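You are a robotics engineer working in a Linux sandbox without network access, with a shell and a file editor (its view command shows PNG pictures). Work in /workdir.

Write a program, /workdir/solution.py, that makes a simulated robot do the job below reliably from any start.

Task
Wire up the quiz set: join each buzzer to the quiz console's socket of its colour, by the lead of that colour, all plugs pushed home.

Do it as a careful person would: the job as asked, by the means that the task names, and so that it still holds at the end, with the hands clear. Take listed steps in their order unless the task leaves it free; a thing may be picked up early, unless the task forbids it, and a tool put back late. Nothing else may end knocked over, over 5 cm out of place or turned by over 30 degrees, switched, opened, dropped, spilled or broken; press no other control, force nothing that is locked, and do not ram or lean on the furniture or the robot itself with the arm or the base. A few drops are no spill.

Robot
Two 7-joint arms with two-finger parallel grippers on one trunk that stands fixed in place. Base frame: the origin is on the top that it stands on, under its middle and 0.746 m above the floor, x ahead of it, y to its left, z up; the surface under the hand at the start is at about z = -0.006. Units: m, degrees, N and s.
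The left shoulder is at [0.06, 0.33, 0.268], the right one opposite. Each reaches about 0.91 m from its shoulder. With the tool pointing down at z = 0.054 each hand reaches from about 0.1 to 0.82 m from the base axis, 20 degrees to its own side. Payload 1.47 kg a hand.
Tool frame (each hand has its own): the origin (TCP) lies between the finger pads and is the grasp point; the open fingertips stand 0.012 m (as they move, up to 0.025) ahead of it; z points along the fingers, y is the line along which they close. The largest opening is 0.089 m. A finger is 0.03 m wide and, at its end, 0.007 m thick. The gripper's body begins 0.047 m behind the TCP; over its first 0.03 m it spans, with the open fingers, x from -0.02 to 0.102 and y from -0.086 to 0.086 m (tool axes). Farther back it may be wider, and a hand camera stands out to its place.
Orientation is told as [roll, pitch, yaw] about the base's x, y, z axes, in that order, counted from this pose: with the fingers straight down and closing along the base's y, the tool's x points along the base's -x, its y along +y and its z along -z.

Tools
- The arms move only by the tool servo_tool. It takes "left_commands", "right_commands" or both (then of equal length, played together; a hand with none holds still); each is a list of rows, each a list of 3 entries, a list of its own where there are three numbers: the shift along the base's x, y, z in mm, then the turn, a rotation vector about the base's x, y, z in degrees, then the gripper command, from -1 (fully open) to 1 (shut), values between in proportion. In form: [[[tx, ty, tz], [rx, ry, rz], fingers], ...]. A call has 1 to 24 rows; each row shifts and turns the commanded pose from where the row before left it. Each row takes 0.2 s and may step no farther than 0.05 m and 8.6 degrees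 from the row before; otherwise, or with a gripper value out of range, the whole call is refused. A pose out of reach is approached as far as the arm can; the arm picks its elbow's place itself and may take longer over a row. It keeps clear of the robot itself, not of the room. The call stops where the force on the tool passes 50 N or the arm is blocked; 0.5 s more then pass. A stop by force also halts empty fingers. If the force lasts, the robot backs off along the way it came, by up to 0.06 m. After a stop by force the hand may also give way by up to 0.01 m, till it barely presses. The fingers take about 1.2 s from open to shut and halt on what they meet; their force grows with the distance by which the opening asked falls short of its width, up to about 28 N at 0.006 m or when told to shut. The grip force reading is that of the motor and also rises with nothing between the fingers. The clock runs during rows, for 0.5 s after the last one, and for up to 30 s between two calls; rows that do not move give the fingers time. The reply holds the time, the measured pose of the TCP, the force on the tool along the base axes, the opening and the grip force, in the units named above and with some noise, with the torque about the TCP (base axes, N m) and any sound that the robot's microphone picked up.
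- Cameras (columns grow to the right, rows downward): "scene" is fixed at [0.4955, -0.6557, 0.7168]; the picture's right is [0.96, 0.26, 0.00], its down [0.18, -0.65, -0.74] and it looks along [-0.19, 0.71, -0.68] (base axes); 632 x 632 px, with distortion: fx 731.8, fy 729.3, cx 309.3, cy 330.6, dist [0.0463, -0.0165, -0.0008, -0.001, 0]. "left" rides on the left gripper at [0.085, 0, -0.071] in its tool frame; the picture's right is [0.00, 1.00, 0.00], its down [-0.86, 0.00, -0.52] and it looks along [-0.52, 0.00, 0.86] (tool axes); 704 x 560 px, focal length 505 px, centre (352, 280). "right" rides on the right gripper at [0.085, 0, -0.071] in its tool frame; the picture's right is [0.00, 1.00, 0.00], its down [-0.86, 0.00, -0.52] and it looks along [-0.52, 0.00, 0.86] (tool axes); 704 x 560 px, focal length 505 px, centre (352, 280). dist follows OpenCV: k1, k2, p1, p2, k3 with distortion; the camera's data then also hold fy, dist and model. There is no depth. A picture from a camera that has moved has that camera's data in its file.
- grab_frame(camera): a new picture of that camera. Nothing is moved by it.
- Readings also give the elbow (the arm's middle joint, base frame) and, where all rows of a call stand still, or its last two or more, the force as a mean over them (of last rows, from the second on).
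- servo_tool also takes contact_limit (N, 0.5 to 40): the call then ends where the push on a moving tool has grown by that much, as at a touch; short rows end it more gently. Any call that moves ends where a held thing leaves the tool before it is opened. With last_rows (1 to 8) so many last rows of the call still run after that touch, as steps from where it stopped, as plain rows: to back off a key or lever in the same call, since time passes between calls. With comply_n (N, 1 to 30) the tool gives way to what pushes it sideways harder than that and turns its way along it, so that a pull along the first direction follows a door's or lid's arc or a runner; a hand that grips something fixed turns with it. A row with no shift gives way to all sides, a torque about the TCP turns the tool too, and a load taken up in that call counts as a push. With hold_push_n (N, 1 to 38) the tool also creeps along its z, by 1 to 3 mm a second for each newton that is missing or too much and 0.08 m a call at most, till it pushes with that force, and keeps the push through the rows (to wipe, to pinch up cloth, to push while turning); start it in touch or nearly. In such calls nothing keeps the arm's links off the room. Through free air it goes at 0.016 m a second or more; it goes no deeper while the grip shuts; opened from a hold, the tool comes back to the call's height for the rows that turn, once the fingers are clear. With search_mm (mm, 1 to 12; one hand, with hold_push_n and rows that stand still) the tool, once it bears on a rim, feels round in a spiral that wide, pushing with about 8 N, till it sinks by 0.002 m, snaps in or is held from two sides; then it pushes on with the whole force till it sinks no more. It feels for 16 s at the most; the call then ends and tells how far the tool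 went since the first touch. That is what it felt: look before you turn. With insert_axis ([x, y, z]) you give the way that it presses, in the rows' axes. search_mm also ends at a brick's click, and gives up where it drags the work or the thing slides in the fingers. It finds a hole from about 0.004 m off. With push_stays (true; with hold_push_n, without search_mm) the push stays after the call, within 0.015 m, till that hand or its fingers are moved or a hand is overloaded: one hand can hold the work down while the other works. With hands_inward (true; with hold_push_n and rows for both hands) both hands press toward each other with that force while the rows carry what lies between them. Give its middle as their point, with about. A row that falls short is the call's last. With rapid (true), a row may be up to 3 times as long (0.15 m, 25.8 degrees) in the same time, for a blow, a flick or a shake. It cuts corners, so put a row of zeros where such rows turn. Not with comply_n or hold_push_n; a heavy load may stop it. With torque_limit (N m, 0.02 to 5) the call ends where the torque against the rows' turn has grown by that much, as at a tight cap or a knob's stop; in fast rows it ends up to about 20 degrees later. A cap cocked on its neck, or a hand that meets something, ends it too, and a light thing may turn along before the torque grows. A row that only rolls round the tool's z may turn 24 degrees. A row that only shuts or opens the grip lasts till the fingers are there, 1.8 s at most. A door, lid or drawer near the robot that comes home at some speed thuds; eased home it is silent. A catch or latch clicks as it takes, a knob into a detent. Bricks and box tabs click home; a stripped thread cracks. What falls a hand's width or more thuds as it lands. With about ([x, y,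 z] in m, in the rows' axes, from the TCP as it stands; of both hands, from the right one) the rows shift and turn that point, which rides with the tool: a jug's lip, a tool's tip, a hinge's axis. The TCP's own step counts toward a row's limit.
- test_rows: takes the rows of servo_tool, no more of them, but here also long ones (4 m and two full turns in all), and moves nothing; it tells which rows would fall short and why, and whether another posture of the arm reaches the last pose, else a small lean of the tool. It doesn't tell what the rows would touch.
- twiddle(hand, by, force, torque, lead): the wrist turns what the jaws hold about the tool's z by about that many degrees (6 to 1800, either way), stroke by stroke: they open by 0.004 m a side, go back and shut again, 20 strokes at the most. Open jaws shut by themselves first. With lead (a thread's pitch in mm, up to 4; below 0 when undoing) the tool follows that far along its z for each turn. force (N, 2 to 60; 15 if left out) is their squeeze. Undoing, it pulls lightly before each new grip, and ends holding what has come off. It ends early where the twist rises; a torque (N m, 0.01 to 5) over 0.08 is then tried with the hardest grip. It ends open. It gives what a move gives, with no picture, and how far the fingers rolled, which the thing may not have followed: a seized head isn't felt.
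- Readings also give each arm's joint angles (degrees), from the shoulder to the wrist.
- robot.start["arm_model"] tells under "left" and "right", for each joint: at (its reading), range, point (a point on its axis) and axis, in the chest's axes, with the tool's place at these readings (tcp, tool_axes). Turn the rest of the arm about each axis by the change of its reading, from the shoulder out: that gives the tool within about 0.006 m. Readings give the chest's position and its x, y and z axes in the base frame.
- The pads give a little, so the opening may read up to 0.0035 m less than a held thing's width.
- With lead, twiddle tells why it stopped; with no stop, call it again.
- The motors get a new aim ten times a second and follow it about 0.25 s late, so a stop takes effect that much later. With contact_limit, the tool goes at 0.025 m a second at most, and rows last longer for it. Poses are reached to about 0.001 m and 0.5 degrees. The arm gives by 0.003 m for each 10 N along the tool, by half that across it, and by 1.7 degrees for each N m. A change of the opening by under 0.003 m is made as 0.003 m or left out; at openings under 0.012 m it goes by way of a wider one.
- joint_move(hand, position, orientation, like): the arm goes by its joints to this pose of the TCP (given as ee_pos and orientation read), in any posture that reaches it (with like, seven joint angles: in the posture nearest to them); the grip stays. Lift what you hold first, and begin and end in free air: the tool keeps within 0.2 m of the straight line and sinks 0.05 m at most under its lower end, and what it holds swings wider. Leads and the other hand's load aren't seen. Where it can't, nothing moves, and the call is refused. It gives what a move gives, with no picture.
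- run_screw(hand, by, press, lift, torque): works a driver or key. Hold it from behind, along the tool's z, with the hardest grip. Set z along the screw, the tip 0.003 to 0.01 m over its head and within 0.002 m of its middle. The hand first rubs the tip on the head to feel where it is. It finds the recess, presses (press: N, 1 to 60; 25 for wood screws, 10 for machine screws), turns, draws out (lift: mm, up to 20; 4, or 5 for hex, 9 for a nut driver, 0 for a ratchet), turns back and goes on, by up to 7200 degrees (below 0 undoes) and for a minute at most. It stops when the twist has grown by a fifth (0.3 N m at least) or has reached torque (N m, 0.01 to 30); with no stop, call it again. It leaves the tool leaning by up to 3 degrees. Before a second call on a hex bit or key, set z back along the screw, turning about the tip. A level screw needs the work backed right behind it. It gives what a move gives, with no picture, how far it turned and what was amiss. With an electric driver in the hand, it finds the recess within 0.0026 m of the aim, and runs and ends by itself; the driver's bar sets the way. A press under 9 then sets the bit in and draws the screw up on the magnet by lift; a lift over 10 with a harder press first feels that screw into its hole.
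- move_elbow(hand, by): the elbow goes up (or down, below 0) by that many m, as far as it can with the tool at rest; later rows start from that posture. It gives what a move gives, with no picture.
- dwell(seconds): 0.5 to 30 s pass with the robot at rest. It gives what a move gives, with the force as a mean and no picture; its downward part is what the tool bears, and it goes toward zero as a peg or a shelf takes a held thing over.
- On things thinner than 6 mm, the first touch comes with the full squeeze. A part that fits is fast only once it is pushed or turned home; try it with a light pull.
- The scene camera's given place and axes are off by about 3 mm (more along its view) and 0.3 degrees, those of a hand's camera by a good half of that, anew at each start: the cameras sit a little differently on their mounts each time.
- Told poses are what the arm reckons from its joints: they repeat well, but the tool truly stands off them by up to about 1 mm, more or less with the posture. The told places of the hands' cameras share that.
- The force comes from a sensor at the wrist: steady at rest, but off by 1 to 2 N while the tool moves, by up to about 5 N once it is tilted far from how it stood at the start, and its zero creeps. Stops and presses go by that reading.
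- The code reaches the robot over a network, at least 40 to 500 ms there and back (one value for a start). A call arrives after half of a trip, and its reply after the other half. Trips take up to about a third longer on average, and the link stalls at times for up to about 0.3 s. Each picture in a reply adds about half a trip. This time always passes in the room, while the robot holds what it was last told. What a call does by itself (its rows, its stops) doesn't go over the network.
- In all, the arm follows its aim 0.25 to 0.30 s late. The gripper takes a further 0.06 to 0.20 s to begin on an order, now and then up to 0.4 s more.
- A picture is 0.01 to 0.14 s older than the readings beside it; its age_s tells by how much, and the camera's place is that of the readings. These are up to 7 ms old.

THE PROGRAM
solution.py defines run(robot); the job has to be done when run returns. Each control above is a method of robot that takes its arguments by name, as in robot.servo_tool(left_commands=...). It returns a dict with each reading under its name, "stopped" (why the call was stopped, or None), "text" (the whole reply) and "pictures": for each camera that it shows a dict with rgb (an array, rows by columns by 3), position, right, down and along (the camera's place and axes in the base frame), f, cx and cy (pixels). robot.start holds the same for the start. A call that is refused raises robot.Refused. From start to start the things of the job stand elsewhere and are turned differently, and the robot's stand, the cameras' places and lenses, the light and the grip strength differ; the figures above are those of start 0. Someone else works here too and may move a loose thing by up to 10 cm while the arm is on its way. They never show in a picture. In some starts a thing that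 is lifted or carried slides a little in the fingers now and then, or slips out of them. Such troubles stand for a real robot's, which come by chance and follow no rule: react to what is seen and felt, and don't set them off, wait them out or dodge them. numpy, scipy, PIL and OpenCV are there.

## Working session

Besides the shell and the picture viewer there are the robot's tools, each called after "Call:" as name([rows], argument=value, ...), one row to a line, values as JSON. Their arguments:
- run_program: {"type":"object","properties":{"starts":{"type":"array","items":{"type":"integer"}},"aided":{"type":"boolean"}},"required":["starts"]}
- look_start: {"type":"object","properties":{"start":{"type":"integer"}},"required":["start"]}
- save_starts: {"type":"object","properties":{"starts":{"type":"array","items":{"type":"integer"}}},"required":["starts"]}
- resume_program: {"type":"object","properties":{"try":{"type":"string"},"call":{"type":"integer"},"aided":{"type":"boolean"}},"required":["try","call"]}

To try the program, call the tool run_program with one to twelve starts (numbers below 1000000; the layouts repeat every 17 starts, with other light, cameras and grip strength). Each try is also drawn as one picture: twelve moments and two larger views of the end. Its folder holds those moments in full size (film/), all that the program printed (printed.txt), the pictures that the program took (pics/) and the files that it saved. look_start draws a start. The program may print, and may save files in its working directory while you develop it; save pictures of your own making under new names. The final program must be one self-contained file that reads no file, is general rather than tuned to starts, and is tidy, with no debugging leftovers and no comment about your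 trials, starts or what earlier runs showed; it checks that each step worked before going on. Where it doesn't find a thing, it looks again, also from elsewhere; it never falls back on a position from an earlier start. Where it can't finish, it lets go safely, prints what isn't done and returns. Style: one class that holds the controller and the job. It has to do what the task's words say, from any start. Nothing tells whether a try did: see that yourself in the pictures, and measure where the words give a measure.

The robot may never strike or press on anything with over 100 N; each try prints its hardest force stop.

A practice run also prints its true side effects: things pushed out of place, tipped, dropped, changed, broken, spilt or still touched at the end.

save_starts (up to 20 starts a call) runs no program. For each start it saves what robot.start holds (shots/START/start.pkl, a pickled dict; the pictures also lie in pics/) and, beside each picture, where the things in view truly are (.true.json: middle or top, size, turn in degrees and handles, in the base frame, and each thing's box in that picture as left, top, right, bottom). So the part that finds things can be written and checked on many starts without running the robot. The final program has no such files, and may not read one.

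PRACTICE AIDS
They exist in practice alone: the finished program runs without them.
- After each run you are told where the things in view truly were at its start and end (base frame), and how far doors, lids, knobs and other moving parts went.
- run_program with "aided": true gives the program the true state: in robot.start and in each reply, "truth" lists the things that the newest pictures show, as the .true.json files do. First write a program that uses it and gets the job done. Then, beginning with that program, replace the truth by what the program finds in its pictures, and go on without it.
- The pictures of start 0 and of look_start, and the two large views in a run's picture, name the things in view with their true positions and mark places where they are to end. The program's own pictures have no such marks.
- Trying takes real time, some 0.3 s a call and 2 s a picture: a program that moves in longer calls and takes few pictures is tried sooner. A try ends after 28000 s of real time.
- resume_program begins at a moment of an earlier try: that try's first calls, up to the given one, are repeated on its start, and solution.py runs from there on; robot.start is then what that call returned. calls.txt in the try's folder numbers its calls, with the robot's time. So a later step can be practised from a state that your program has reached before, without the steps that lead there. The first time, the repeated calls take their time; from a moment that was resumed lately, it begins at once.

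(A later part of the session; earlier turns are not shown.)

```bash
cd /workdir && sed -n 1,480p src/c_job.py
```

```text
# ---------------------------------------------------------------- the job

class QuizWiring:
    """Drives both arms and does the job."""

    def __init__(self, robot):
        self.robot = robot
        self.state = robot.start
        arms = robot.start["arm_model"]
        chest = np.array(robot.start["chest position"])
        self.shoulder = {hand: chest + arms[hand]["point"][0] for hand in HANDS}
        self.wrist_sense = {hand: np.sign(arms[hand]["axis"][6][2]) for hand in HANDS}
        self.opening = dict.fromkeys(HANDS, FULL_OPENING)
        self.table = -0.006                 # until it has been seen, then touched
        self.table_touched = False
        self.seen_table = {}                # its height as each hand's camera has it
        self.seen_middle = dict.fromkeys(HANDS, 0.0)    # and where that has the middle between the fingers
        self.scale = 1.0                    # of the plugs and the console against their usual sizes
        self.row = None                     # a point under the sockets, the way into them, and the room round them
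        self.console = None
        self.parking = {}                   # where each hand waits while the other one works
        self.domes, self.sockets, self.plugs = {}, {}, []
        self.setbacks = []                  # grasps that came to nothing
        self.tries_left = 70
        self.snapped = False                # whether the latest push was heard to snap home

    # ------------------------------------------------------------ the arms

    def pose(self, hand):
        """The measured pose, with the yaw wound as the wrist is."""
        lean = Rotation.from_euler("xyz", self.state[hand + "_orientation"], degrees=True).as_matrix()
        pose = pose_of(self.state[hand + "_ee_pos"], lean @ TOOL_DOWN)
        wound = np.pi + self.wrist_sense[hand] * self.state[hand + "_joint angles"][6] * DEG
        pose[5] += 2 * np.pi * round((wound - self.winding(hand, pose)) / (2 * np.pi))
        return pose

    def force(self, hand):
        return np.array(self.state[hand + "_contact_force"])

    def flange(self, hand, pose):
        """From the shoulder to where the last joint's axis passes the wrist."""
        return pose[:3] - HAND_LENGTH * tool_axes(pose)[:, 2] - self.shoulder[hand]

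    def winding(self, hand, pose):
        """The yaw against the arm's own direction; the last joint's travel is from nought to a full turn."""
        return pose[5] - bearing(self.flange(hand, pose))

    def strain(self, hand, pose):
        """How far the elbow must swing to make up for the last joint; infinite where the arm can't go."""
        pointing, flange = tool_axes(pose)[:, 2], self.flange(hand, pose)
        wrist = flange - WRIST_OFFSET * unit(flange - (flange @ pointing) * pointing)
        stretch, twist = np.linalg.norm(wrist), self.winding(hand, pose) - np.pi
        swing = max(0.0, abs(twist) - 170 * DEG)
        if stretch > 0.640 or swing > np.interp(stretch, [0.42, 0.52, 0.62], [38, 28, 3]) * DEG:
            return np.inf
        lifted = wrist + UP * max(0.0, self.table + TRAVEL_HEIGHT - pose[2])
        elbow = placed((elbow_ahead(lifted), -0.4 * np.sign(twist) * np.sin(swing), 0), self.shoulder[hand], bearing(flange))
        return swing if self.has_room(hand, pose, elbow) else np.inf

    def has_room(self, hand, pose, elbow):
        """Whether an arm stays over the work and clear of its column, the mast and the waiting arm."""
        axes, other = tool_axes(pose), other_hand(hand)
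        camera = pose[:3] + axes @ CAMERA_PLACE
        arm = np.array([self.shoulder[hand], elbow, pose[:3] - HAND_LENGTH * axes[:, 2], pose[:3]])
        if ((arm[1:] @ self.row.outward.T + [[0], [0.02], [0.02]] > self.row.bounds).any()
                or (apart([arm[2], pose[:3] - 0.06 * axes[:, 2], camera], arm[0]) < (0.188, 0.172, 0.137)).any()
                or distance_to_line(np.zeros((1, 2)), arm)[0] < 0.1):
            return False
        if apart(pose, (0, 0)) < 0.22 and any(meets(solid, hand_points(0.026, pose), 0.004) for solid in MAST):
            return False
        if other not in self.parking:
            return True
        waiting = np.array([self.shoulder[other], self.parking[other]])
        return ((distance_to_line(np.vstack([arm[1:], camera]), waiting) > (0.2, 0.17, 0.17, 0.13)).all()
                and distance_to_line(waiting[1:], arm)[0] > 0.2)

    def windings(self, hand, pose):
        """The pose with each winding of the wrist that reaches it, and the cost of that."""
        now = self.winding(hand, self.pose(hand))
        for turns in (-1, 0, 1, 2):
            wound = np.array([*pose[:5], wrap(pose[5]) + 2 * np.pi * turns])
            if abs(self.winding(hand, wound) - np.pi) < 215 * DEG and np.isfinite(strain := self.strain(hand, wound)):
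                yield wound, strain + 0.03 * abs(self.winding(hand, wound) - now)

    def send(self, hand, steps, **options):
        """Plays rows of (shift, turn); tells whether they ran to their end."""
        fingers = float(np.clip(1 - 2 * self.opening[hand] / FULL_OPENING, -1, 1))
        rows = [[(1000 * step[:3]).tolist(), (step[3:] / DEG).tolist(), fingers] for step in steps]
        for first in range(0, len(rows), 24):
            self.state = self.robot.servo_tool(**{hand + "_commands": rows[first:first + 24]}, **options)
            self.snapped |= "snap" in str(self.state.get("heard"))
            if self.state["stopped"]:
                return False
        return True

    def path(self, hand, start, goal, pace):
        """Rows along a line that bends round the arm's own column and the mast."""
        count = int(max(1, np.linalg.norm(goal[:3] - start[:3]) / pace, abs(goal[5] - start[5]) / ROW_TURN))
        ends = self.winding(hand, start), self.winding(hand, goal)
        while True:
            poses = np.linspace(start, goal, count + 1)
            for pose, winding in zip(poses[1:-1], np.linspace(*ends, count + 1)[1:-1]):
                for centre, room in ((self.shoulder[hand][:2], 0.38), (np.zeros(2), 0.18)):
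                    room = min(room, apart(start, centre), apart(goal, centre))
                    pose[:2] = centre + (pose[:2] - centre) * max(1.0, room / apart(pose, centre))
                pose[5] += winding - self.winding(hand, pose)
            axes = Rotation.from_matrix([tool_axes(pose) for pose in poses])
            steps = np.hstack([np.diff(poses[:, :3], axis=0), (axes[1:] * axes[:-1].inv()).as_rotvec()])
            if np.linalg.norm(steps[:, :3], axis=1).max() <= pace and np.linalg.norm(steps[:, 3:], axis=1).max() < ROW_TURN:
                return list(steps)
            count += 1

    def move(self, hand, *goals, pace=0.045, rest=0, **options):
        """Goes through the poses in turn; tells whether it got to the last one."""
        steps, start = [], self.pose(hand)
        for goal in goals:
            steps += [np.zeros(6)] * bool(steps) + self.path(hand, start, goal, pace)
            start = goal
        finished = self.send(hand, steps + [np.zeros(6)] * rest, **options)
        miss = self.pose(hand) - goals[-1]
        return finished and np.linalg.norm(miss[:3]) < 0.005 and np.linalg.norm(miss[3:]) < 3 * DEG

    def settle(self, hand, goal):
        """A short move that is made once more if it ends off the mark."""
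        arrived = self.move(hand, goal, pace=0.01, rest=1)
        if arrived and np.linalg.norm(self.pose(hand)[:3] - goal[:3]) > 0.0008:
            arrived = self.move(hand, goal, pace=0.01, rest=1)
        return arrived

    def cross_over(self, hand, goal, **options):
        """Goes up, across above the boxes and down; tells whether it got there."""
        start, height = self.pose(hand), self.table + TRAVEL_HEIGHT
        stops = [at_level(end, height) for end in (start, goal) if height - end[2] > 0.006]
        if self.move(hand, *stops, goal, rest=1, **options):
            return True
        free = not self.state["stopped"] and np.linalg.norm(self.force(hand)) < 12
        return free and np.linalg.norm((self.pose(hand) - goal)[:3]) < 0.02 and self.move(hand, goal, pace=0.01, rest=1)

    def travel(self, hand, goal, **options):
        self.park(other_hand(hand))
        return self.cross_over(hand, goal, **options)

    def set_fingers(self, hand, opening):
        self.opening[hand] = opening
        self.send(hand, [np.zeros(6)])
        return self.state[hand + "_grip_width"]

    def tuck_elbow(self, hand):
        """Brings an elbow that has swung out back over its arm."""
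        pose = self.pose(hand)
        elbow = np.array(self.state[hand + "_elbow"]) - self.shoulder[hand]
        aside = elbow @ heading(bearing(self.flange(hand, pose)) + np.pi / 2)
        if abs(aside) > 0.07 and self.strain(hand, pose) == 0:
            self.state = self.robot.move_elbow(hand=hand, by=0.2)

    def parked(self, hand, spot):
        winding = np.clip(self.winding(hand, self.pose(hand)), 40 * DEG, 320 * DEG)
        return np.array([*spot[:2], self.table + PARKING_HEIGHT, 0, 0, winding + bearing(spot - self.shoulder[hand])])

    def park(self, hand):
        """Takes an arm out of the other one's way."""
        if hand in self.parking and apart(self.pose(hand), self.parking[hand]) > 0.015:
            self.cross_over(hand, self.parked(hand, self.parking[hand]))
            self.tuck_elbow(hand)

    def set_row(self, origin, yaw):
        """Notes the row of boxes, how far behind and beside it the arms may go, and where they wait."""
        outward, domes = heading(yaw + np.array([0, 90, -90]) * DEG), np.array([self.dome(colour) for colour in self.domes])
        bounds = np.array([origin @ outward[0], *(domes @ outward[1:].T).max(axis=0)]) + ELBOW_ROOM
        bounds = np.max([bounds, *(outward @ shoulder + 0.01 for shoulder in self.shoulder.values())], axis=0)
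        self.row, self.parking = Record(origin=origin * [1, 1, 0], yaw=yaw, outward=outward, bounds=bounds), {}
        for hand, side in zip(HANDS, (1, -1)):
            for spot in self.shoulder[hand] + 0.42 * heading(side * np.arange(25, -30, -1) * DEG):
                if self.strain(hand, self.parked(hand, spot)) == 0:
                    self.parking[hand] = spot
                    break

    # ------------------------------------------------------------ looking

    def picture(self, camera):
        view = make_view(self.robot.grab_frame(camera=camera)["pictures"][camera])
        view.hand = camera
        return view

    def viewpoints(self, hand, targets, distance, slant):
        """Poses that aim the camera at each target, facing the row as squarely as they can, and their cost."""
        best, yaw = (np.inf, None), self.row.yaw
        for swing, lean in product(np.array([0, -12, 12, -25, 25, -40, 40, -55, 55]) * DEG, (slant, max(slant, 40 * DEG))):
            tilt = heading(yaw + swing + np.pi / 2) * (CAMERA_SLANT - lean)
            axes = tool_axes([0, 0, 0, *tilt[:2], yaw + swing])
            offset = distance * (UP * np.cos(lean) - heading(yaw + swing) * np.sin(lean)) - axes @ CAMERA_PLACE
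            poses = [np.array([*(target + offset), *tilt[:2], yaw + swing]) for target in targets]
            for first, cost in self.windings(hand, poses[0]):
                wound = [np.array([*pose[:5], first[5]]) for pose in poses]
                cost += 2 * sum(self.strain(hand, pose) for pose in wound) + 0.5 * abs(swing) + lean - slant
                cost += 1.5 * abs(np.linalg.norm(self.flange(hand, first)) - 0.45)
                if cost < best[0]:
                    best = cost, wound
        return best

    def look_at(self, targets, distance, slant, hands=HANDS):
        """A picture of each target by the hand that gets there best; it aims nearer the row's middle if it must."""
        inward = unit((self.row.origin - targets[0]) * [1, 1, 0] + 1e-9)
        for shift in np.outer((0.0, 0.05, 0.1), inward):
            (_, poses), hand = min(((self.viewpoints(hand, targets + shift, distance, slant), hand) for hand in hands),
                                   key=lambda each: each[0][0])
            if poses:
                return [self.look_from(hand, pose, FULL_OPENING) for pose in poses]
        return []

    def look_from(self, hand, pose, opening):
        self.opening[hand] = opening
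        self.travel(hand, pose)
        self.tuck_elbow(hand)
        return self.picture(hand)

    def note_domes(self, views):
        for view in views:
            for colour, place in find_domes(view, self.table):
                self.domes.setdefault(colour, []).append(place)
        if len(self.domes) > 1:
            places = np.array([self.dome(colour) for colour in self.domes])
            centre = places.mean(axis=0)
            way = np.cross(np.linalg.svd(places - centre)[2][0], UP)
            way *= np.sign(way @ centre)
            self.set_row(centre - DOME_SETBACK * way, bearing(way))

    def dome(self, colour):
        places = np.array(self.domes[colour])
        return places[apart(places[:, None], places).sum(axis=1).argmin()]

    def along_row(self, point):
        return (point - self.row.origin) @ heading(self.row.yaw + np.pi / 2)

    def row_point(self, along, ahead, height):
        return placed((-ahead, along, height), self.row.origin + UP * self.table, self.row.yaw)

    def find_row(self):
        """Finds the four buzzers by their buttons, and so the row that the boxes stand in."""
        self.note_domes(make_view(self.state["pictures"][camera]) for camera in ("right", "left", "scene"))
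        for pitch, hand in product((20 * DEG, -15 * DEG), HANDS):
            if len(self.domes) < 2:
                pose = self.pose(hand)
                self.move(hand, np.array([*pose[:2], 0.38, *heading(pose[5] + np.pi / 2)[:2] * pitch, pose[5]]))
                self.note_domes([self.picture(hand), self.picture("scene")])
        for beyond, distance in ((0.05, 0.36), (0.3, 0.42), (0.0, 0.28)):
            if 2 <= len(self.domes) < 4:
                spread = [self.along_row(self.dome(colour)) for colour in self.domes]
                ends = [self.row_point(along, -DOME_SETBACK, DOME_HEIGHT) for along in (min(spread) - beyond, max(spread) + beyond)]
                for end in sorted(ends, key=np.linalg.norm):
                    if len(self.domes) < 4:
                        self.note_domes(self.look_at([end], distance, 30 * DEG) + [self.picture("scene")])
        if len(self.domes) < 4:
            raise RuntimeError("not all four buzzers were found")

    def sight_sockets(self, spot, hands=HANDS, distance=0.22, slant=50 * DEG):
        """Looks at the sockets round a spot from two places and works out where they are."""
        aside = 0.045 * heading(self.row.yaw + np.pi / 2)
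        for view in self.look_at([spot - aside, spot + aside], distance, slant, hands):
            for colour, place, edge in find_discs(view, self.table):
                if abs((place - self.row.origin) @ heading(self.row.yaw)) < 0.06:
                    box = "buzzer" if apart(place, self.dome(colour)) < 0.08 else "console"
                    socket = self.sockets.setdefault((colour, box), Record(
                        colour=colour, box=box, place=place, yaw=self.row.yaw, sightings={}, seen={},
                        looked=set(), missed=[], filled=False, snapped=False, pressed=False, checked=False, doubts=0, pulls=0))
                    if not socket.seen or apart(place, socket.place) < 0.025:
                        self.add_sighting(socket, view, place, edge)
        self.fit_row()

    def add_sighting(self, socket, view, place, edge):
        sightings = socket.sightings.setdefault(view.hand, [])
        sightings[:] = sightings[-2:] + [(view.eye, edge)]
        if max(np.linalg.norm(eye - view.eye) for eye, _ in sightings) > 0.04:
            centre, yaw, radius, misfit = fit_disc(sightings, place, self.row.yaw)
            if misfit < 0.0007 and 0.85 < radius / DISC_RADIUS < 1.2 and abs(yaw - self.row.yaw) < 30 * DEG:
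                socket.place = socket.seen[view.hand] = centre
                socket.yaw, socket.radius = yaw, radius

    def fit_row(self):
        """The console's direction and size, and the table's height, from the sockets measured so far."""
        console = [socket for socket in self.sockets.values() if socket.box == "console" and socket.seen]
        for hand in HANDS:
            places = sorted((socket.seen[hand] for socket in console if hand in socket.seen), key=self.along_row)
            if len(places) == 4:
                self.scale = apart(places[0], places[3]) / (3 * SOCKET_PITCH)
                self.console = Record(origin=np.mean(places, axis=0),
                                      yaw=self.row.yaw + wrap(bearing(places[3] - places[0]) - np.pi / 2 - self.row.yaw))
            if heights := [socket.seen[hand][2] for socket in self.sockets.values() if hand in socket.seen]:
                self.seen_table[hand] = np.median(heights) - SOCKET_HEIGHT * self.scale
        for socket in console if self.console else ():
            socket.yaw = self.console.yaw
        if self.seen_table and not self.table_touched:
            self.table = np.mean(list(self.seen_table.values()))

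    def find_sockets(self):
        """Measures all eight sockets: between the buzzers first, then at each one and past the row's ends."""
        stations = np.sort([self.along_row(self.dome(colour)) for colour in COLOURS])
        between = (stations[1:] + stations[:-1]) / 2
        for along in between:
            self.sight_sockets(self.row_point(along, 0, SOCKET_HEIGHT))
        for distance, slant in ((0.19, 56 * DEG), (0.25, 42 * DEG)):
            for colour in COLOURS:
                if not getattr(self.sockets.get((colour, "buzzer")), "seen", None):
                    spot = self.row_point(self.along_row(self.dome(colour)), 0, SOCKET_HEIGHT)
                    self.sight_sockets(spot, HANDS, distance, slant)
            wide = np.diff(stations) > 0.25
            for along in between[wide] if wide.any() else stations[[0, 3]] + [-0.2, 0.2]:
                if not self.console:
                    self.sight_sockets(self.row_point(along, 0, SOCKET_HEIGHT), HANDS, distance + 0.02, slant)
        self.sockets = {key: socket for key, socket in self.sockets.items() if socket.seen}
        if not self.console:
            raise RuntimeError("the console's sockets were not found")
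        self.set_row(self.console.origin, self.console.yaw)

    def seen_place(self, socket, hand):
        """Where a socket is according to a hand's camera."""
        height = self.seen_table.get(hand, self.table) + SOCKET_HEIGHT * self.scale
        return socket.seen.get(hand, np.array([*socket.place[:2], height]))

    def as_seen(self, hand, point):
        """Where a point between the fingers is according to that hand's camera."""
        return np.array([point[0], self.seen_middle[hand], point[2] + self.table - self.seen_table.get(hand, self.table)])

    def solids(self):
        """The boxes, the seated plugs and the mast's foot."""
        size, console = self.scale, self.console
        solids = [Solid(console.origin, console.yaw, (0, 0.128 * size), 0.106 * size, (0, 0.063 * size))]
        for socket in self.sockets.values():
            if socket.box == "buzzer":
                solids += [Solid(socket.place, socket.yaw, (0, 0.087 * size), 0.043 * size, (0, 0.055 * size)),
                           Solid(socket.place, socket.yaw, (0.008, 0.079 * size), 0.036 * size, (0, 0.082 * size))]
            if socket.filled:
                solids.append(Solid(socket.place, socket.yaw, (-0.04 * size, 0), 0.0075 * size, (0.02 * size, 0.036 * size)))
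        return [solid._replace(foot=np.array([*solid.foot[:2], self.table])) for solid in solids] + MAST[:2]

    def collides(self, pose, opening):
        """Whether the hand would meet any of these on its way down to a pose."""
        points = hand_points(opening, pose)
        return any(meets(solid, points, 0.003) for solid in self.solids() if apart(solid.foot, pose) < 0.3)

    def read_table(self, view):
        """Adds to a hand's picture what each pixel shows."""
        pose, table = self.pose(view.hand), self.seen_table.get(view.hand, self.table)
        solids = [placed(block(length, (-half, half), heights), [*foot[:2], table], yaw)
                  for foot, yaw, length, half, heights in self.solids()]
        fingers = pose[:3] + hand_blocks(self.state[view.hand + "_grip_width"])[2:] @ tool_axes(pose).T
        view.span = 0.01 * view.focal / np.linalg.norm(at_height(view, view.middle, table) - view.eye)
        view.hidden = covered(view, solids, 2) | covered(view, fingers, 8)
        view.maps = colour_maps(view, view.hidden, view.span)
        view.things = np.max([view.maps[colour] for colour in COLOURS], axis=0) * ~view.hidden
        view.table = table
        return view

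    def note_plugs(self, view):
        """Renews what is known of the loose plugs in a picture's field."""
        self.read_table(view)
        view.eye = view.eye - self.seen_middle[view.hand] * tool_axes(self.pose(view.hand))[:, 1]
        found = []
        for colour in COLOURS:
            plugs = [plug for plug in find_plugs(view, colour, view.table, self.scale)
                     if -0.62 < (plug.front - self.row.origin) @ heading(self.row.yaw) < 0.15]
            found += plugs[:len(self.open_sockets(colour))]
        for plug in found:
            plug.cord, plug.holds = trace_cord(plug, self.scale), {}

        def still_there(plug):
            if any(new.colour == plug.colour and apart(new.front, plug.front) < 0.012 for new in found):
                return False
            ends = project(view, plug_line(plug, self.scale, 0, -0.04))
            return sample(np.float32(view.hidden), ends, outside=1.0).max() > 0

        known = sorted(found + [plug for plug in self.plugs if still_there(plug)], key=lambda plug: -min(plug.sureness, 1.4))
        self.plugs = [plug for colour in COLOURS
                      for plug in [each for each in known if each.colour == colour][:len(self.open_sockets(colour))]]
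        return found

    def open_sockets(self, colour=None):
        return [socket for socket in self.sockets.values() if not socket.filled and colour in (None, socket.colour)]

    def survey(self, thorough):
        """Looks over the table before the row for the plugs that are missing."""
        stations = [(along, 0.13, 0.40, 18) for along in (0.27, 0.0, -0.27)]
        if thorough:
            stations = ([(along, 0.07, 0.27, 35) for along in np.linspace(-0.36, 0.36, 5)]
                        + [(along, 0.33, 0.42, 5) for along in (0.3, 0.0, -0.3)])
        for along, ahead, distance, slant in stations:
            if len(self.plugs) < len(self.open_sockets()):
                for view in self.look_at([self.row_point(along, ahead, 0)], distance, slant * DEG):
                    self.note_plugs(view)

    def look_along_cords(self):
        """Looks from high up at each loose plug and its cord, for more places to take it by."""
        distance, slant = ((0.42, 6), (0.36, 18), (0.40, -4))[self.tries_left % 3]
        for plug in list(self.plugs):
            for view in self.look_at(plug_line(plug, self.scale, -0.1), distance, slant * DEG):
                self.note_plugs(view)

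    def follow_cords(self):
        """Follows the cords of half-plugged leads; a plug that can't be made out is at the end of its cord."""
        for socket in self.sockets.values():
            if socket.filled and self.open_sockets(socket.colour):
                for view in self.look_at([self.row_point(self.along_row(socket.place), 0.1, 0)], 0.42, 15 * DEG):
                    seated = Record(colour=socket.colour, front=socket.place, yaw=socket.yaw, view=self.read_table(view))
                    cord = trace_cord(seated, self.scale, CORD_LENGTH)[::-1]
                    if len(cord) > 20:
                        yaw = bearing(cord[0] - cord[4])
                        self.plugs.append(Record(colour=socket.colour, front=cord[0] + 0.038 * heading(yaw), yaw=yaw, view=view,
                                                 cord=cord[:-10], holds={"barrel": [], "pin": []}, sureness=0))

    # ------------------------------------------------------------ planning

    def spots_to_hold(self, plug, part):
        """Places for the fingers on a plug's barrel, its pin or its cord, the freest and handiest first."""
        if part not in plug.holds:
            scale, spots = self.scale, []
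            if part == "cord":
                low = plug.cord * [1, 1, 0] + UP * (plug.view.table + CORD_RADIUS)
                places = [(0.02 * index, 0.005 * index, low[index - 2:index + 3].mean(axis=0),
                           bearing(low[index - 2] - low[index + 2])) for index in range(3, len(low) - 3, 2)]
            else:
                stations = (0.020, 0.026) if part == "pin" else (-0.020, -0.0175, -0.024, -0.028)
                places = [(8 * abs(along - stations[0]), 0.0, plug_line(plug, scale, along)[0], plug.yaw) for along in stations]
            fits = ((0.006, 0), (0.003, 0), (0.003, -0.0015), (0.003, 0.0015))
            for (cost, trail, middle, yaw), (slack, aside) in product(places, fits):
                opening = 2 * (max(RADII[part] * scale, 0.004) + slack)
                middle = middle + aside * heading(yaw + np.pi / 2)
                hanging = any(socket.filled and apart(socket.place, middle) < 0.17 for socket in self.sockets.values())
                crowd = max(clutter(plug, self.plugs, scale, middle, yaw, opening, height)
                            for height in (0.004, 0.011, 0.019, 0.027)[:2 + 2 * hanging])
                cost += 0.1 * (slack < 0.004) + 30 * abs(aside) + crowd / 100 + 2.5 * (crowd > 10)
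                spots.append(Record(cost=cost, middle=middle, height=middle[2] - plug.view.table, yaw=yaw,
                                    trail=trail, opening=opening, crowded=crowd > 10))
            plug.holds[part] = spots
        return plug.holds[part]

    def mishaps(self, plug, hand, middle):
        """What speaks against a grasp, from those that came to nothing."""
        return sum(grasp.weight * (0.15 + 0.15 * (grasp.hand == hand) + (apart(grasp.middle, middle) < 0.003))
                   for grasp in self.setbacks if grasp.plug.colour == plug.colour)

    def stranding(self, plug):
        """What speaks against moving a plug before its mate, which might then roll too near an arm's column."""
        def room(each):
            return min(0.28, *(apart(each.front, shoulder) for shoulder in self.shoulder.values()))
        return sum(20 * max(0.0, room(plug) - room(mate)) for mate in self.plugs if mate.colour == plug.colour)

    def hold_poses(self, hand, spot, yaw, radius):
        """Poses that put the fingertips on the table round a spot: upright, then leaning to reach farther or nearer."""
        radial = unit((spot.middle - self.shoulder[hand]) * [1, 1, 0]) * np.sign(apart(spot.middle, self.shoulder[hand]) - 0.3)
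        lengthwise = heading(yaw) * np.sign(heading(yaw) @ radial)
        for lean, way in [(0.0, radial), *product(np.array([5, 10, 15, 20]) * DEG, (lengthwise, radial))]:
            pose = np.array([0, 0, 0, *(lean * np.cross(way, UP))[:2], yaw])
            axes = tool_axes(pose)
            lifted = (spot.opening / 2 + FINGER_PROFILE[0][0][1]) * abs(axes[2, 1])
            if lifted < 0.55 * radius:
                depth = FINGER_REACH - (spot.height - TIP_CLEARANCE - lifted - 0.015 * abs(axes[2, 0])) / np.cos(lean)
                pose[:3] = np.array([*spot.middle[:2], self.table + spot.height]) - depth * axes[:, 2]
                yield pose, lean

    def grasps(self, plug, hand, part, backwards=False):
        """The best way for a hand to take a part of a lead, for each winding of the wrist."""
        spots = [(spot.cost + self.mishaps(plug, hand, spot.middle), spot) for spot in self.spots_to_hold(plug, part)]
        for cost, spot in sorted(spots, key=lambda each: each[0]):
            for pose, lean in self.hold_poses(hand, spot, spot.yaw + np.pi * backwards, RADII[part]):
                ways = list(self.windings(hand, pose))
                if ways and self.collides(pose, spot.opening):
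                    break
                if ways:
                    axes, front = tool_axes(pose), np.array([*plug.front[:2], self.table + BARREL_RADIUS * self.scale])
                    cost += 2 * lean + 0.3 * backwards + max(0.0, 1.6 - plug.sureness) + self.stranding(plug)
                    return [Record(plug=plug, hand=hand, part=part, pose=wound, socket=None, weight=1.0, lean=lean,
                                   middle=spot.middle, trail=spot.trail, opening=spot.opening, crowded=spot.crowded,
                                   front=self.as_seen(hand, (front - pose[:3]) @ axes), axis=heading(plug.yaw) @ axes,
                                   cost=cost + extra)
                            for wound, extra in ways]
        return []

    def aimed(self, grasp, socket, gap, roll):
```

```bash
cd /workdir && sed -n 480,946p src/c_job.py
```

```text
    def aimed(self, grasp, socket, gap, roll):
        """The pose that holds the plug in line with a socket, with its tip that far before it."""
        way, axes = heading(socket.yaw), tool_axes([0, 0, 0, 0, 0, socket.yaw])
        axes = turn(way * roll) @ Rotation.align_vectors(way, axes @ grasp.axis)[0].as_matrix() @ axes
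        front = self.seen_place(socket, grasp.hand) - (PIN_LENGTH * self.scale + gap) * way
        pose = pose_of(front - axes @ grasp.front, axes)
        pose[5] = grasp.pose[5] + wrap(pose[5] - grasp.pose[5])
        return pose

    def way_in(self, grasp, socket):
        """The least roll about the plug's axis with which the arm reaches into a socket, and the cost."""
        rolls = [(abs(roll) + 0.6 * socket.missed.count((grasp.hand, roll)), roll) for roll in np.arange(-35, 36, 7) * DEG]
        for cost, roll in sorted(rolls):
            strain = max(self.strain(grasp.hand, self.aimed(grasp, socket, gap, roll))
                         for gap in (STAND_OFF, -PIN_LENGTH - 0.004))
            if np.isfinite(strain):
                return roll, strain + cost
        return 0.0, np.inf

    def detour(self, plug, socket):
        """What it costs to bring this plug to this socket: the way, and the loose plugs its cord may fall on."""
        cost = apart(plug.front, socket.place)
        near, far = socket.place - np.outer((0.04, 0.11), heading(socket.yaw))
        cord = np.vstack([plug_line(plug, 1.0, -0.04, 0), near, far, plug_line(plug, 1.0, -0.13)])
        for other in self.plugs:
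            if other is not plug:
                gap = distance_to_line(plug_line(other, self.scale, PIN_LENGTH, 0, -BARREL_LENGTH), cord).min()
                cost += 0.35 * np.exp(-(gap / 0.025) ** 2)
        for mate, other in product(self.plugs, self.open_sockets(plug.colour)):
            if mate is not plug and mate.colour == plug.colour and other is not socket:
                cost += 0.5 * ((self.along_row(plug.front) > self.along_row(mate.front))
                               != (self.along_row(socket.place) > self.along_row(other.place)))
        return cost

    def plan(self, plugs, hands=HANDS):
        """The best grasp of one of these plugs; its socket is None where the plug must be moved first."""
        options = []
        for plug, hand in product(plugs, hands):
            for grasp, socket in product(self.grasps(plug, hand, "barrel"), self.open_sockets(plug.colour)):
                roll, cost = self.way_in(grasp, socket) if grasp.lean < 8 * DEG else (0.0, np.inf)
                cost += (grasp.cost + self.detour(plug, socket) + apart(socket.place, self.shoulder[hand])
                         + 0.3 * apart(plug.front, self.pose(hand)))
                options.append(Record(**{**vars(grasp), "socket": socket, "roll": roll, "cost": cost}))
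        if min((option.cost for option in options), default=np.inf) > REGRASP_COST:
            for plug, hand, part, backwards in product(plugs, hands, RADII, (False, True)):
                for grasp in self.grasps(plug, hand, part, backwards):
                    grasp.cost += REGRASP_COST + 0.2 * (part != "barrel") + apart(plug.front, self.shoulder[hand])
                    options.append(grasp)
        return min((option for option in options if np.isfinite(option.cost)), key=lambda option: option.cost, default=None)

    def placings(self, grasp):
        """Ways to set a plug down or, by its cord, to drag it: (cost, its front, its yaw, the hand's pose)."""
        plug = grasp.plug
        yaws = [plug.yaw, *(self.row.yaw + np.array([0, -25, 25]) * DEG)] if grasp.trail < STIFF_CORD else []
        for along, ahead, yaw in product(np.arange(-0.39, 0.4, 0.03), np.arange(0.07, 0.29, 0.03), yaws):
            front, spin = self.row_point(along, ahead, BARREL_RADIUS * self.scale), wrap(yaw - plug.yaw)
            if 0.02 < apart(front, plug.front) < 0.3:
                position, tilt = placed(grasp.pose[:3] - plug.front, front, spin), placed([*grasp.pose[3:5], 0], 0, spin)
                pushed = max(0.0, 0.05 + (front - plug.front) @ heading(plug.yaw)) * (grasp.part == "cord")
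                yield (apart(front, plug.front) + 4 * pushed, front, yaw,
                       np.array([*position[:2], grasp.pose[2], *tilt[:2], grasp.pose[5] + spin]))
        for yaw, slide in product(np.arange(24) * 15 * DEG, (0.0, 0.03, 0.06, 0.1, 0.14)):
            shift = (plug.cord[0] - (grasp.trail + slide) * heading(yaw) - grasp.middle) * [1, 1, 0]
            front = plug.cord[0] + (BARREL_LENGTH + BOOT_LENGTH - slide) * heading(yaw)
            if grasp.part == "cord" and (self.row.origin - grasp.middle - shift) @ heading(self.row.yaw) > 0.06:
                pose = shifted(grasp.pose, shift)
                pose[5] += self.winding(grasp.hand, grasp.pose) - self.winding(grasp.hand, pose)
                yield 0.3 + 6 * max(0.0, 0.08 - slide), front, yaw, pose

    def pluggable(self, colour, front, yaw):
        """Whether a hand could take a plug that lay so straight to a socket."""
        plug = Record(colour=colour, front=front, yaw=yaw, sureness=2)
        plug.holds = {"barrel": [Record(cost=0, middle=plug_line(plug, self.scale, -0.02)[0], yaw=yaw,
                                        height=BARREL_RADIUS, trail=0.0, opening=0.03, crowded=False)]}
        return any(np.isfinite(self.way_in(grasp, socket)[1]) for hand in HANDS for grasp in self.grasps(plug, hand, "barrel")
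                   if not grasp.lean for socket in self.open_sockets(colour))

    def resting_place(self, grasp):
        """A pose that leaves the plug in the open, if possible where a hand can take it to a socket."""
        plug, sockets = grasp.plug, [socket for socket in self.sockets.values() if socket.colour == grasp.plug.colour]
        around = block(np.arange(-0.055, 0.035, 0.004), np.arange(-0.028, 0.029, 0.004), (0,))
        lead = np.vstack([plug_line(plug, self.scale, 0.002), plug.cord[::2]])
        places = []
        for cost, front, yaw, pose in self.placings(grasp):
            if all(apart(pose, socket.place) < CORD_LENGTH - max(0.13, grasp.trail) for socket in sockets if socket.filled):
                points = placed(around, front, yaw)
                taken = sample(plug.view.things, project(plug.view, points), outside=0.05) * (distance_to_line(points, lead) > 0.01)
                cost += (8 * taken.mean() + 0.1 * abs(wrap(yaw - self.row.yaw))
                         + 0.7 * min(apart(front, socket.place) for socket in sockets if not socket.filled))
                places.append((cost, front, yaw, pose))
        reached = []
        for _, front, yaw, pose in sorted(places, key=lambda place: place[0]):
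            if len(reached) < 120 and np.isfinite(self.strain(grasp.hand, pose)) and not self.collides(pose, 0.03):
                if self.pluggable(plug.colour, front, yaw):
                    return pose
                reached.append((apart(front, self.row_point(0, 0.12, 0)), pose))
        return min(reached, key=lambda each: each[0], default=(0, grasp.pose))[1]

    def lie(self, grasp):
        """The way from the fingers to the barrel of the plug that they draw along."""
        if grasp.part == "cord":
            return unit((plug_line(grasp.plug, self.scale, -BARREL_LENGTH)[0] - grasp.middle) * [1, 1, 0])
        return heading(grasp.plug.yaw) * (-1 if grasp.part == "pin" else 1)

    # ------------------------------------------------------------ handling

    def close_look(self, hand, pose):
        """The plugs seen from straight above a pose."""
        above = np.array([*pose[:2], self.table + 0.135, *pose[3:]])
        return self.note_plugs(self.look_from(hand, above, 0.06))

    def lower(self, hand, pose):
        """Comes down gently till the hand touches something near this pose; tells whether it did."""
        if not self.move(hand, shifted(pose, 0.016 * UP), pace=0.025):
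            return False
        self.move(hand, shifted(pose, -0.008 * UP), pace=0.002, contact_limit=3)
        return bool(self.state["stopped"])

    def pick(self, grasp):
        """Takes hold as planned; tells whether the right thing is between the fingers."""
        hand = grasp.hand
        self.opening[hand] = grasp.opening
        if not (self.move(hand, shifted(grasp.pose, 0.07 * UP), rest=2) and self.lower(hand, grasp.pose)):
            return False
        touch = self.pose(hand)[2] + TIP_CLEARANCE - grasp.pose[2]
        if touch > (0.003 if self.table_touched else 0.0065):
            self.brush_aside(grasp)
            return False
        if not grasp.lean:
            self.send(hand, [np.array([0, 0, TIP_CLEARANCE, 0, 0, 0])])
        grasp.width = self.set_fingers(hand, 0.0)
        if not -0.0035 < grasp.width - 2 * RADII[grasp.part] * self.scale < 0.002:
            return False
        if not (grasp.lean or grasp.crowded) and (touch < 0.001 or not self.table_touched):
            self.table, self.table_touched = self.table + touch, True
        elif self.table_touched:
            grasp.front[2] += self.pose(hand)[2] - grasp.pose[2]
        grasp.pose = self.pose(hand)
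        return True

    def brush_aside(self, grasp):
        """Spreads the fingers, to roll away the cord that one of them has come down on."""
        if not self.collides(grasp.pose, grasp.opening + 0.024):
            self.opening[grasp.hand] = grasp.opening + 0.024
            self.send(grasp.hand, [np.array([0, 0, -0.0003, 0, 0, 0])] * 4)

    def holding(self, grasp):
        return self.state[grasp.hand + "_grip_width"] > 0.6 * grasp.width

    def let_go(self, hand, opening=0.028):
        """Opens the fingers a little and draws them away."""
        self.set_fingers(hand, max(opening, self.opening[hand]))
        pose = self.pose(hand)
        clear = shifted(pose, -0.03 * tool_axes(pose)[:, 2])
        self.move(hand, clear, at_level(clear, max(clear[2], self.table + TRAVEL_HEIGHT)), pace=0.03)

    def overlaid(self, plug):
        """Whether a cord or a seated plug may lie over this plug's pin."""
        middle = plug_line(plug, self.scale, 0.011)[0]
        pin = plug_line(plug, self.scale, *np.linspace(0, PIN_LENGTH + 0.006, 8))
        seated = [socket.place - np.outer((0, 0.045), heading(socket.yaw)) for socket in self.sockets.values() if socket.filled]
        return (any(clutter(plug, (), self.scale, middle, plug.yaw, 0.008, height) > 10 for height in (0.008, 0.018, 0.028))
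                or any(distance_to_line(pin, line).min() < 0.014 for line in seated))

    def dipped(self, pose, way, back, rise, dip):
        """A pose drawn back against a way and up, with what points along that way dipped."""
        tipped = pose_of(pose[:3] - back * way + rise * UP, turn(np.cross(UP, way) * dip) @ tool_axes(pose))
        tipped[5] = pose[5] + wrap(tipped[5] - pose[5])
        return tipped

    def draw_out(self, grasp):
        """Slides what is held out from under whatever lies on it."""
        hand, way, stops = grasp.hand, self.lie(grasp), []
        for back, rise, dip in ((0.015, 0.005, 0), (0.03, 0.010, 6), (0.045, 0.014, 12), (0.06, 0.035, 18)):
            poses = [self.dipped(grasp.pose, way, back, rise, share * dip * DEG * (grasp.part == "barrel")) for share in (1, 0)]
            poses = [pose for pose in poses if np.isfinite(self.strain(hand, pose)) and not self.collides(pose, grasp.width)]
            if not poses:
                break
            stops.append(poses[0])
        if stops and not self.move(hand, *stops, pace=0.008, contact_limit=CORD_PULL) and self.holding(grasp):
            self.move(hand, stops[0], pace=0.008)

    def shed(self, grasp):
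        """Draws the held plug back with its pin dipped, so that a cord on the pin slides off."""
        hand, way = grasp.hand, heading(grasp.socket.yaw)
        start = self.aimed(grasp, grasp.socket, STAND_OFF, grasp.roll)
        for dip, back in product(np.array([55, 40, 25]) * DEG, (0.1, 0.05, 0.0)):
            stops = [self.dipped(start, way, 0.3 * back, 0.07, 0), self.dipped(start, way, 0.3 * back, 0.1, dip),
                     self.dipped(start, way, back, 0.08, dip), self.dipped(start, way, back, 0.1, 0)]
            if all(np.isfinite(self.strain(hand, stop)) for stop in stops):
                return self.move(hand, *stops, pace=0.02, contact_limit=CORD_PULL)
        return True

    def lay_down(self, grasp):
        """Puts what is held where it is easier to take, or short of there if its cord holds it back."""
        hand, start, goal = grasp.hand, self.pose(grasp.hand), self.resting_place(grasp)
        height = max(start[2], goal[2] + 0.04)
        if not self.move(hand, at_level(start, height), at_level(goal, height), pace=0.02, contact_limit=CORD_PULL):
            start = self.pose(hand)
            goal = at_level(0.8 * start + 0.2 * grasp.pose, grasp.pose[2])
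            if self.collides(goal, 0.03):
                goal = grasp.pose
            self.move(hand, at_level(goal, start[2]), pace=0.02, contact_limit=CORD_PULL)
        if self.holding(grasp):
            self.lower(hand, goal)
        self.let_go(hand, grasp.opening)

    def check_grip(self, grasp):
        """Measures how the plug sits in the fingers; tells whether that will do, and whether a cord is on its pin."""
        view, pose = self.picture(grasp.hand), self.pose(grasp.hand)
        front, dip, sureness = fit_held(view, grasp.plug.colour, pose, grasp.front, np.arcsin(grasp.axis[2]), self.scale)
        as_expected = np.linalg.norm(front - grasp.front) < 0.004
        if sureness < (0.1 if as_expected else 0.25) or abs(dip) > 18 * DEG or not -0.036 < front[0] < -0.012:
            return False, False
        grasp.front, grasp.axis = front, held_axes(dip + 0.5 * DEG)
        self.seen_middle[grasp.hand] = front[1]
        return True, cord_on_pin(view, pose, front, dip, self.scale)

    def press(self, hand, way, limit, reach, unloaded):
        """Pushes straight, giving way to the sides, up to a force, a depth or just past a snap; then eases off."""
        start, told, aside = self.pose(hand)[:3], np.zeros(3), np.zeros(3)
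        force = np.zeros(3)
        for _ in range(40):
            push = -force @ way
            if self.snapped:
                limit = min(limit, max(GRIP_PUSH - 2, push + 5))
            if push > limit or (self.pose(hand)[:3] - start) @ way > reach:
                break
            aside = 0.5 * aside + 0.00025 * (force + push * way)
            step = aside + way * np.clip(0.0003 * (limit + 3 - push), 0.001, 0.003)
            if self.send(hand, [np.append(step, np.zeros(3)), np.zeros(6)]):
                told = told + step
            elif "left the tool" in self.state["stopped"]:
                told = self.pose(hand)[:3] - start
            else:
                return
            if "short by" in self.state["text"] or np.linalg.norm(self.pose(hand)[:3] - start - told) > 0.04:
                break
            force = self.force(hand) - unloaded
        self.send(hand, [np.append(0.45 * (self.pose(hand)[:3] - start - told), np.zeros(3))] * 2)

    def push_in(self, grasp):
        """Feels the held plug into its socket and presses it on; tells whether it went well in."""
        hand, socket = grasp.hand, grasp.socket
        way, mouth = heading(socket.yaw), self.aimed(grasp, socket, 0.0, grasp.roll)
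        self.settle(hand, shifted(mouth, -0.005 * way))
        unloaded, self.snapped = self.force(hand), False
        self.send(hand, [np.zeros(6)] * 8, hold_push_n=12, search_mm=5, insert_axis=way.tolist())
        depth, *aside = (self.pose(hand) - mouth)[:3] @ turn(UP * socket.yaw)
        if not self.snapped and (depth < 0.005 or np.linalg.norm(aside) > 0.007 or not self.holding(grasp)):
            return False
        self.press(hand, way, GRIP_PUSH, PIN_LENGTH * self.scale + 0.004 - depth, unloaded)
        return self.snapped or (self.pose(hand) - mouth)[:3] @ way > 0.014

    def approach(self, grasp):
        """Brings the held plug before its socket, with another roll if need be; tells whether it is there."""
        for _ in range(3):
            grasp.roll, cost = self.way_in(grasp, grasp.socket)
            if np.isinf(cost) or not self.holding(grasp):
                return False
            goal = self.aimed(grasp, grasp.socket, STAND_OFF, grasp.roll)
            if self.travel(grasp.hand, goal, pace=0.025, contact_limit=CORD_PULL):
                return self.holding(grasp)
            if self.holding(grasp):
                grasp.socket.missed.append((grasp.hand, grasp.roll))
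            if self.state["stopped"]:
                break
        return False

    def plug_in(self, grasp):
        """Carries a held plug to its socket and pushes it home; tells whether it is in."""
        hand, socket = grasp.hand, grasp.socket
        ready, sheds, pushes = self.approach(grasp), 0, 0
        self.snapped = False
        while ready and pushes < 2:
            fit, hooked = self.check_grip(grasp)
            if not fit:
                break
            if hooked and sheds < 2:
                sheds += 1
                ready = self.shed(grasp) and self.approach(grasp)
            elif self.push_in(grasp) or not self.holding(grasp):
                return self.leave_plug(grasp)
            else:
                pushes += 1
                self.move(hand, self.aimed(grasp, socket, STAND_OFF, grasp.roll), pace=0.01, rest=1)
                ready = self.holding(grasp)
        if not self.holding(grasp):
            return self.leave_plug(grasp)
        self.lay_down(grasp)
        return False

    def leave_plug(self, grasp):
        """Lets go; tells whether the plug has stayed in a socket, which is looked at unless it snapped."""
        hand, snapped = grasp.hand, self.snapped
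        sockets = [socket for socket in self.open_sockets(grasp.plug.colour) if apart(socket.place, self.pose(hand)) < 0.065]
        self.let_go(hand)
        for socket in sockets:
            socket.filled, socket.snapped, socket.pressed = True, snapped, False
            if not snapped:
                self.make_sure(socket, self.read_table(self.picture(hand)))
        return any(socket.filled for socket in sockets)

    def straddle(self, socket, gap, behind):
        """Brings open fingers round the plug in a socket, that far behind its front; gives the grasp if it can."""
        options, before = [], np.array([*(socket.place - 0.05 * heading(socket.yaw)), 0, 0, wrap(socket.yaw)])
        for hand, turns in product(HANDS, (-1, 0, 1)):
            option = Record(hand=hand, pose=before + [0, 0, 0, 0, 0, 2 * np.pi * turns], socket=socket, part="barrel", opening=0.028,
                            front=self.as_seen(hand, [-behind, 0, FINGER_REACH - 0.0065]), axis=held_axes(0.0))
            option.roll, option.cost = self.way_in(option, socket)
            option.cost += (0.3 * (hand not in socket.seen) + apart(socket.place, self.pose(hand))
                            + 0.05 * abs(option.pose[5] - self.pose(hand)[5]))
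            options.append(option)
        grasp = min(options, key=lambda option: option.cost)
        if np.isinf(grasp.cost):
            return None
        pose = self.aimed(grasp, socket, gap - PIN_LENGTH * self.scale, grasp.roll)
        self.opening[grasp.hand] = grasp.opening
        if self.travel(grasp.hand, pose, pace=0.03) and self.settle(grasp.hand, pose):
            return grasp
        socket.missed.append((grasp.hand, grasp.roll))
        self.let_go(grasp.hand)
        return None

    def push_from_behind(self, socket, gap):
        """Presses a plug home by the back of its barrel, with the fingers loosely round its boot."""
        if grasp := self.straddle(socket, gap, BARREL_LENGTH * self.scale + 0.019):
            self.set_fingers(grasp.hand, 0.0087 * self.scale)
            self.snapped = False
            self.press(grasp.hand, heading(socket.yaw), HARD_PUSH, gap + 0.01, self.force(grasp.hand))
            socket.snapped, socket.pressed = socket.snapped or self.snapped, True
            self.let_go(grasp.hand)

    def plug_in_afresh(self, socket, gap, view):
        """Pulls out a plug that is barely in or won't go home, frees its pin and pushes it in again."""
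        socket.pulls += 1
        if grasp := self.straddle(socket, gap, 0.023):
            hand, way = grasp.hand, heading(socket.yaw)
            grasp.width = self.set_fingers(hand, 0.0)
            socket.filled, self.snapped = grasp.width > BARREL_RADIUS, False
            if socket.filled:
                self.press(hand, -way, HARD_PUSH, PIN_LENGTH * self.scale + 0.005 - gap, self.force(hand))
            if not (socket.filled and self.holding(grasp)) or (socket.place - self.pose(hand)[:3]) @ way < 0.05:
                self.let_go(hand)
                return
            socket.filled = False
            drop = UP * (BARREL_RADIUS - SOCKET_HEIGHT) * self.scale
            grasp.plug = Record(colour=socket.colour, front=socket.place - 0.1 * way + drop, yaw=socket.yaw, view=view)
            grasp.plug.cord, grasp.middle, grasp.trail = plug_line(grasp.plug, self.scale, -0.04, -0.07, -0.1), grasp.plug.front, 0.0
            grasp.pose = shifted(self.aimed(grasp, socket, 0.1 - PIN_LENGTH * self.scale, grasp.roll), drop)
            self.move(hand, self.aimed(grasp, socket, STAND_OFF, grasp.roll), pace=0.01)
            if socket.pressed:
                self.shed(grasp)
            self.plug_in(grasp)

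    def make_sure(self, socket, view):
        """Looks whether a socket's plug is home, and takes the next step toward that if it isn't."""
        gap = seat_gap(view, socket, self.seen_place(socket, view.hand), self.scale)
        socket.checked = False
        if gap is None:
            socket.doubts += 1
            empty = any(colour == socket.colour and apart(place, socket.place) < 0.015 for colour, place, _ in find_discs(view, view.table))
            if empty or (socket.doubts > 2 and not socket.snapped):
                socket.filled, socket.doubts = False, 0
            socket.checked = socket.doubts > 2
        elif gap < SEAT_TOLERANCE * (socket.snapped + socket.pressed) and (socket.snapped or socket.pressed):
            socket.checked = True
        elif (gap < 0.016 and not socket.pressed) or socket.pulls > 2:
            self.push_from_behind(socket, max(gap, 0.0))
        else:
            self.plug_in_afresh(socket, gap, view)

    def inspect(self, slant):
        """Looks at all the plugs that are taken to be in; tells whether each one was home."""
        sockets = sorted((socket for socket in self.sockets.values() if socket.filled), key=lambda each: self.along_row(each.place))
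        for _, group in groupby(sockets, key=lambda socket: socket.box == "console" or socket.colour):
            group = list(group)
            for view in self.look_at([np.mean([socket.place for socket in group], axis=0)], 0.22, slant):
                self.read_table(view)
                for socket in group:
                    self.make_sure(socket, view)
        return all(socket.checked for socket in sockets)

    def step(self, grasp):
        """Looks again at the chosen plug and, if the plan still stands, carries it out."""
        hand, colour = grasp.hand, grasp.plug.colour
        if grasp.socket and hand not in {*grasp.socket.seen, *grasp.socket.looked}:
            grasp.socket.looked.add(hand)
            self.sight_sockets(grasp.socket.place, [hand])
        seen = [plug for plug in self.close_look(hand, grasp.pose) if plug.colour == colour]
        near = [plug for plug in seen if apart(plug.front, grasp.plug.front) < 0.012]
        if grasp.part == "cord" and (not seen or near and len(near[0].cord) < grasp.trail / 0.005 + 4):
            near = [grasp.plug]
        fresh = self.plan(near, [hand])
        if (not fresh or apart(fresh.pose, grasp.pose) > 0.03 or abs(fresh.pose[5] - grasp.pose[5]) > 40 * DEG
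                or fresh.cost > grasp.cost + 0.8 or (fresh.socket and hand not in {*fresh.socket.seen, *fresh.socket.looked})):
            grasp.weight = 0.2
            self.setbacks.append(grasp)
            return
        done = False
        if not self.pick(fresh):
            self.let_go(hand, fresh.opening)
        else:
            if fresh.trail < STIFF_CORD and (fresh.part != "barrel" or fresh.crowded or self.overlaid(fresh.plug)):
                self.draw_out(fresh)
            if fresh.socket:
                done = self.plug_in(fresh)
            else:
                self.lay_down(fresh)
        self.plugs = [plug for plug in self.plugs if plug.colour != colour or apart(plug.front, fresh.plug.front) > 0.012]
        if done:
            self.setbacks = [each for each in self.setbacks if each.plug.colour != colour]
        else:
            self.setbacks.append(fresh)
            self.close_look(hand, self.pose(hand))

    def plug_in_loose_plugs(self):
        """Goes on till all sockets are filled or no more can be done."""
        blind = 0
        while self.open_sockets() and self.tries_left and blind < 4:
            self.tries_left -= 1
            grasp = self.plan(self.plugs)
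            if len(self.plugs) < len(self.open_sockets()) and not (grasp and grasp.cost < REGRASP_COST):
                self.survey(thorough=blind == 2)
                grasp = self.plan(self.plugs)
            if not grasp or grasp.crowded:
                self.look_along_cords()
                if blind:
                    self.follow_cords()
                grasp = self.plan(self.plugs)
            if grasp:
                blind = 0
                self.step(grasp)
            else:
                blind, self.plugs = blind + 1, []

    def withdraw(self):
        """Sets down whatever a hand still holds and takes both hands clear of the work."""
        for hand in HANDS:
            if self.opening[hand] < 0.02:
                pose = self.pose(hand)
                self.move(hand, np.array([*pose[:2], self.table + FINGER_REACH, *pose[3:]]), pace=0.004, contact_limit=3)
                self.let_go(hand)
            self.park(hand)

    def run(self):
        try:
            self.find_row()
            self.find_sockets()
            for slant in np.array([30, 15, 42] * 2) * DEG:
                try:
                    self.plug_in_loose_plugs()
                    if self.inspect(slant) and not self.open_sockets():
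                        break
                except self.robot.Refused as refusal:
                    print("A move was refused:", refusal)
                    self.withdraw()
        except (RuntimeError, self.robot.Refused) as trouble:
            print("Stopped early:", trouble)
        self.withdraw()
        undone = [f"{colour} lead at the {box}" for colour, box in product(COLOURS, ("buzzer", "console"))
                  if not getattr(self.sockets.get((colour, box)), "checked", False)]
        print("Not seen to be home: " + ", ".join(undone) if undone else "All eight plugs are home.")


def run(robot):
    QuizWiring(robot).run()
```

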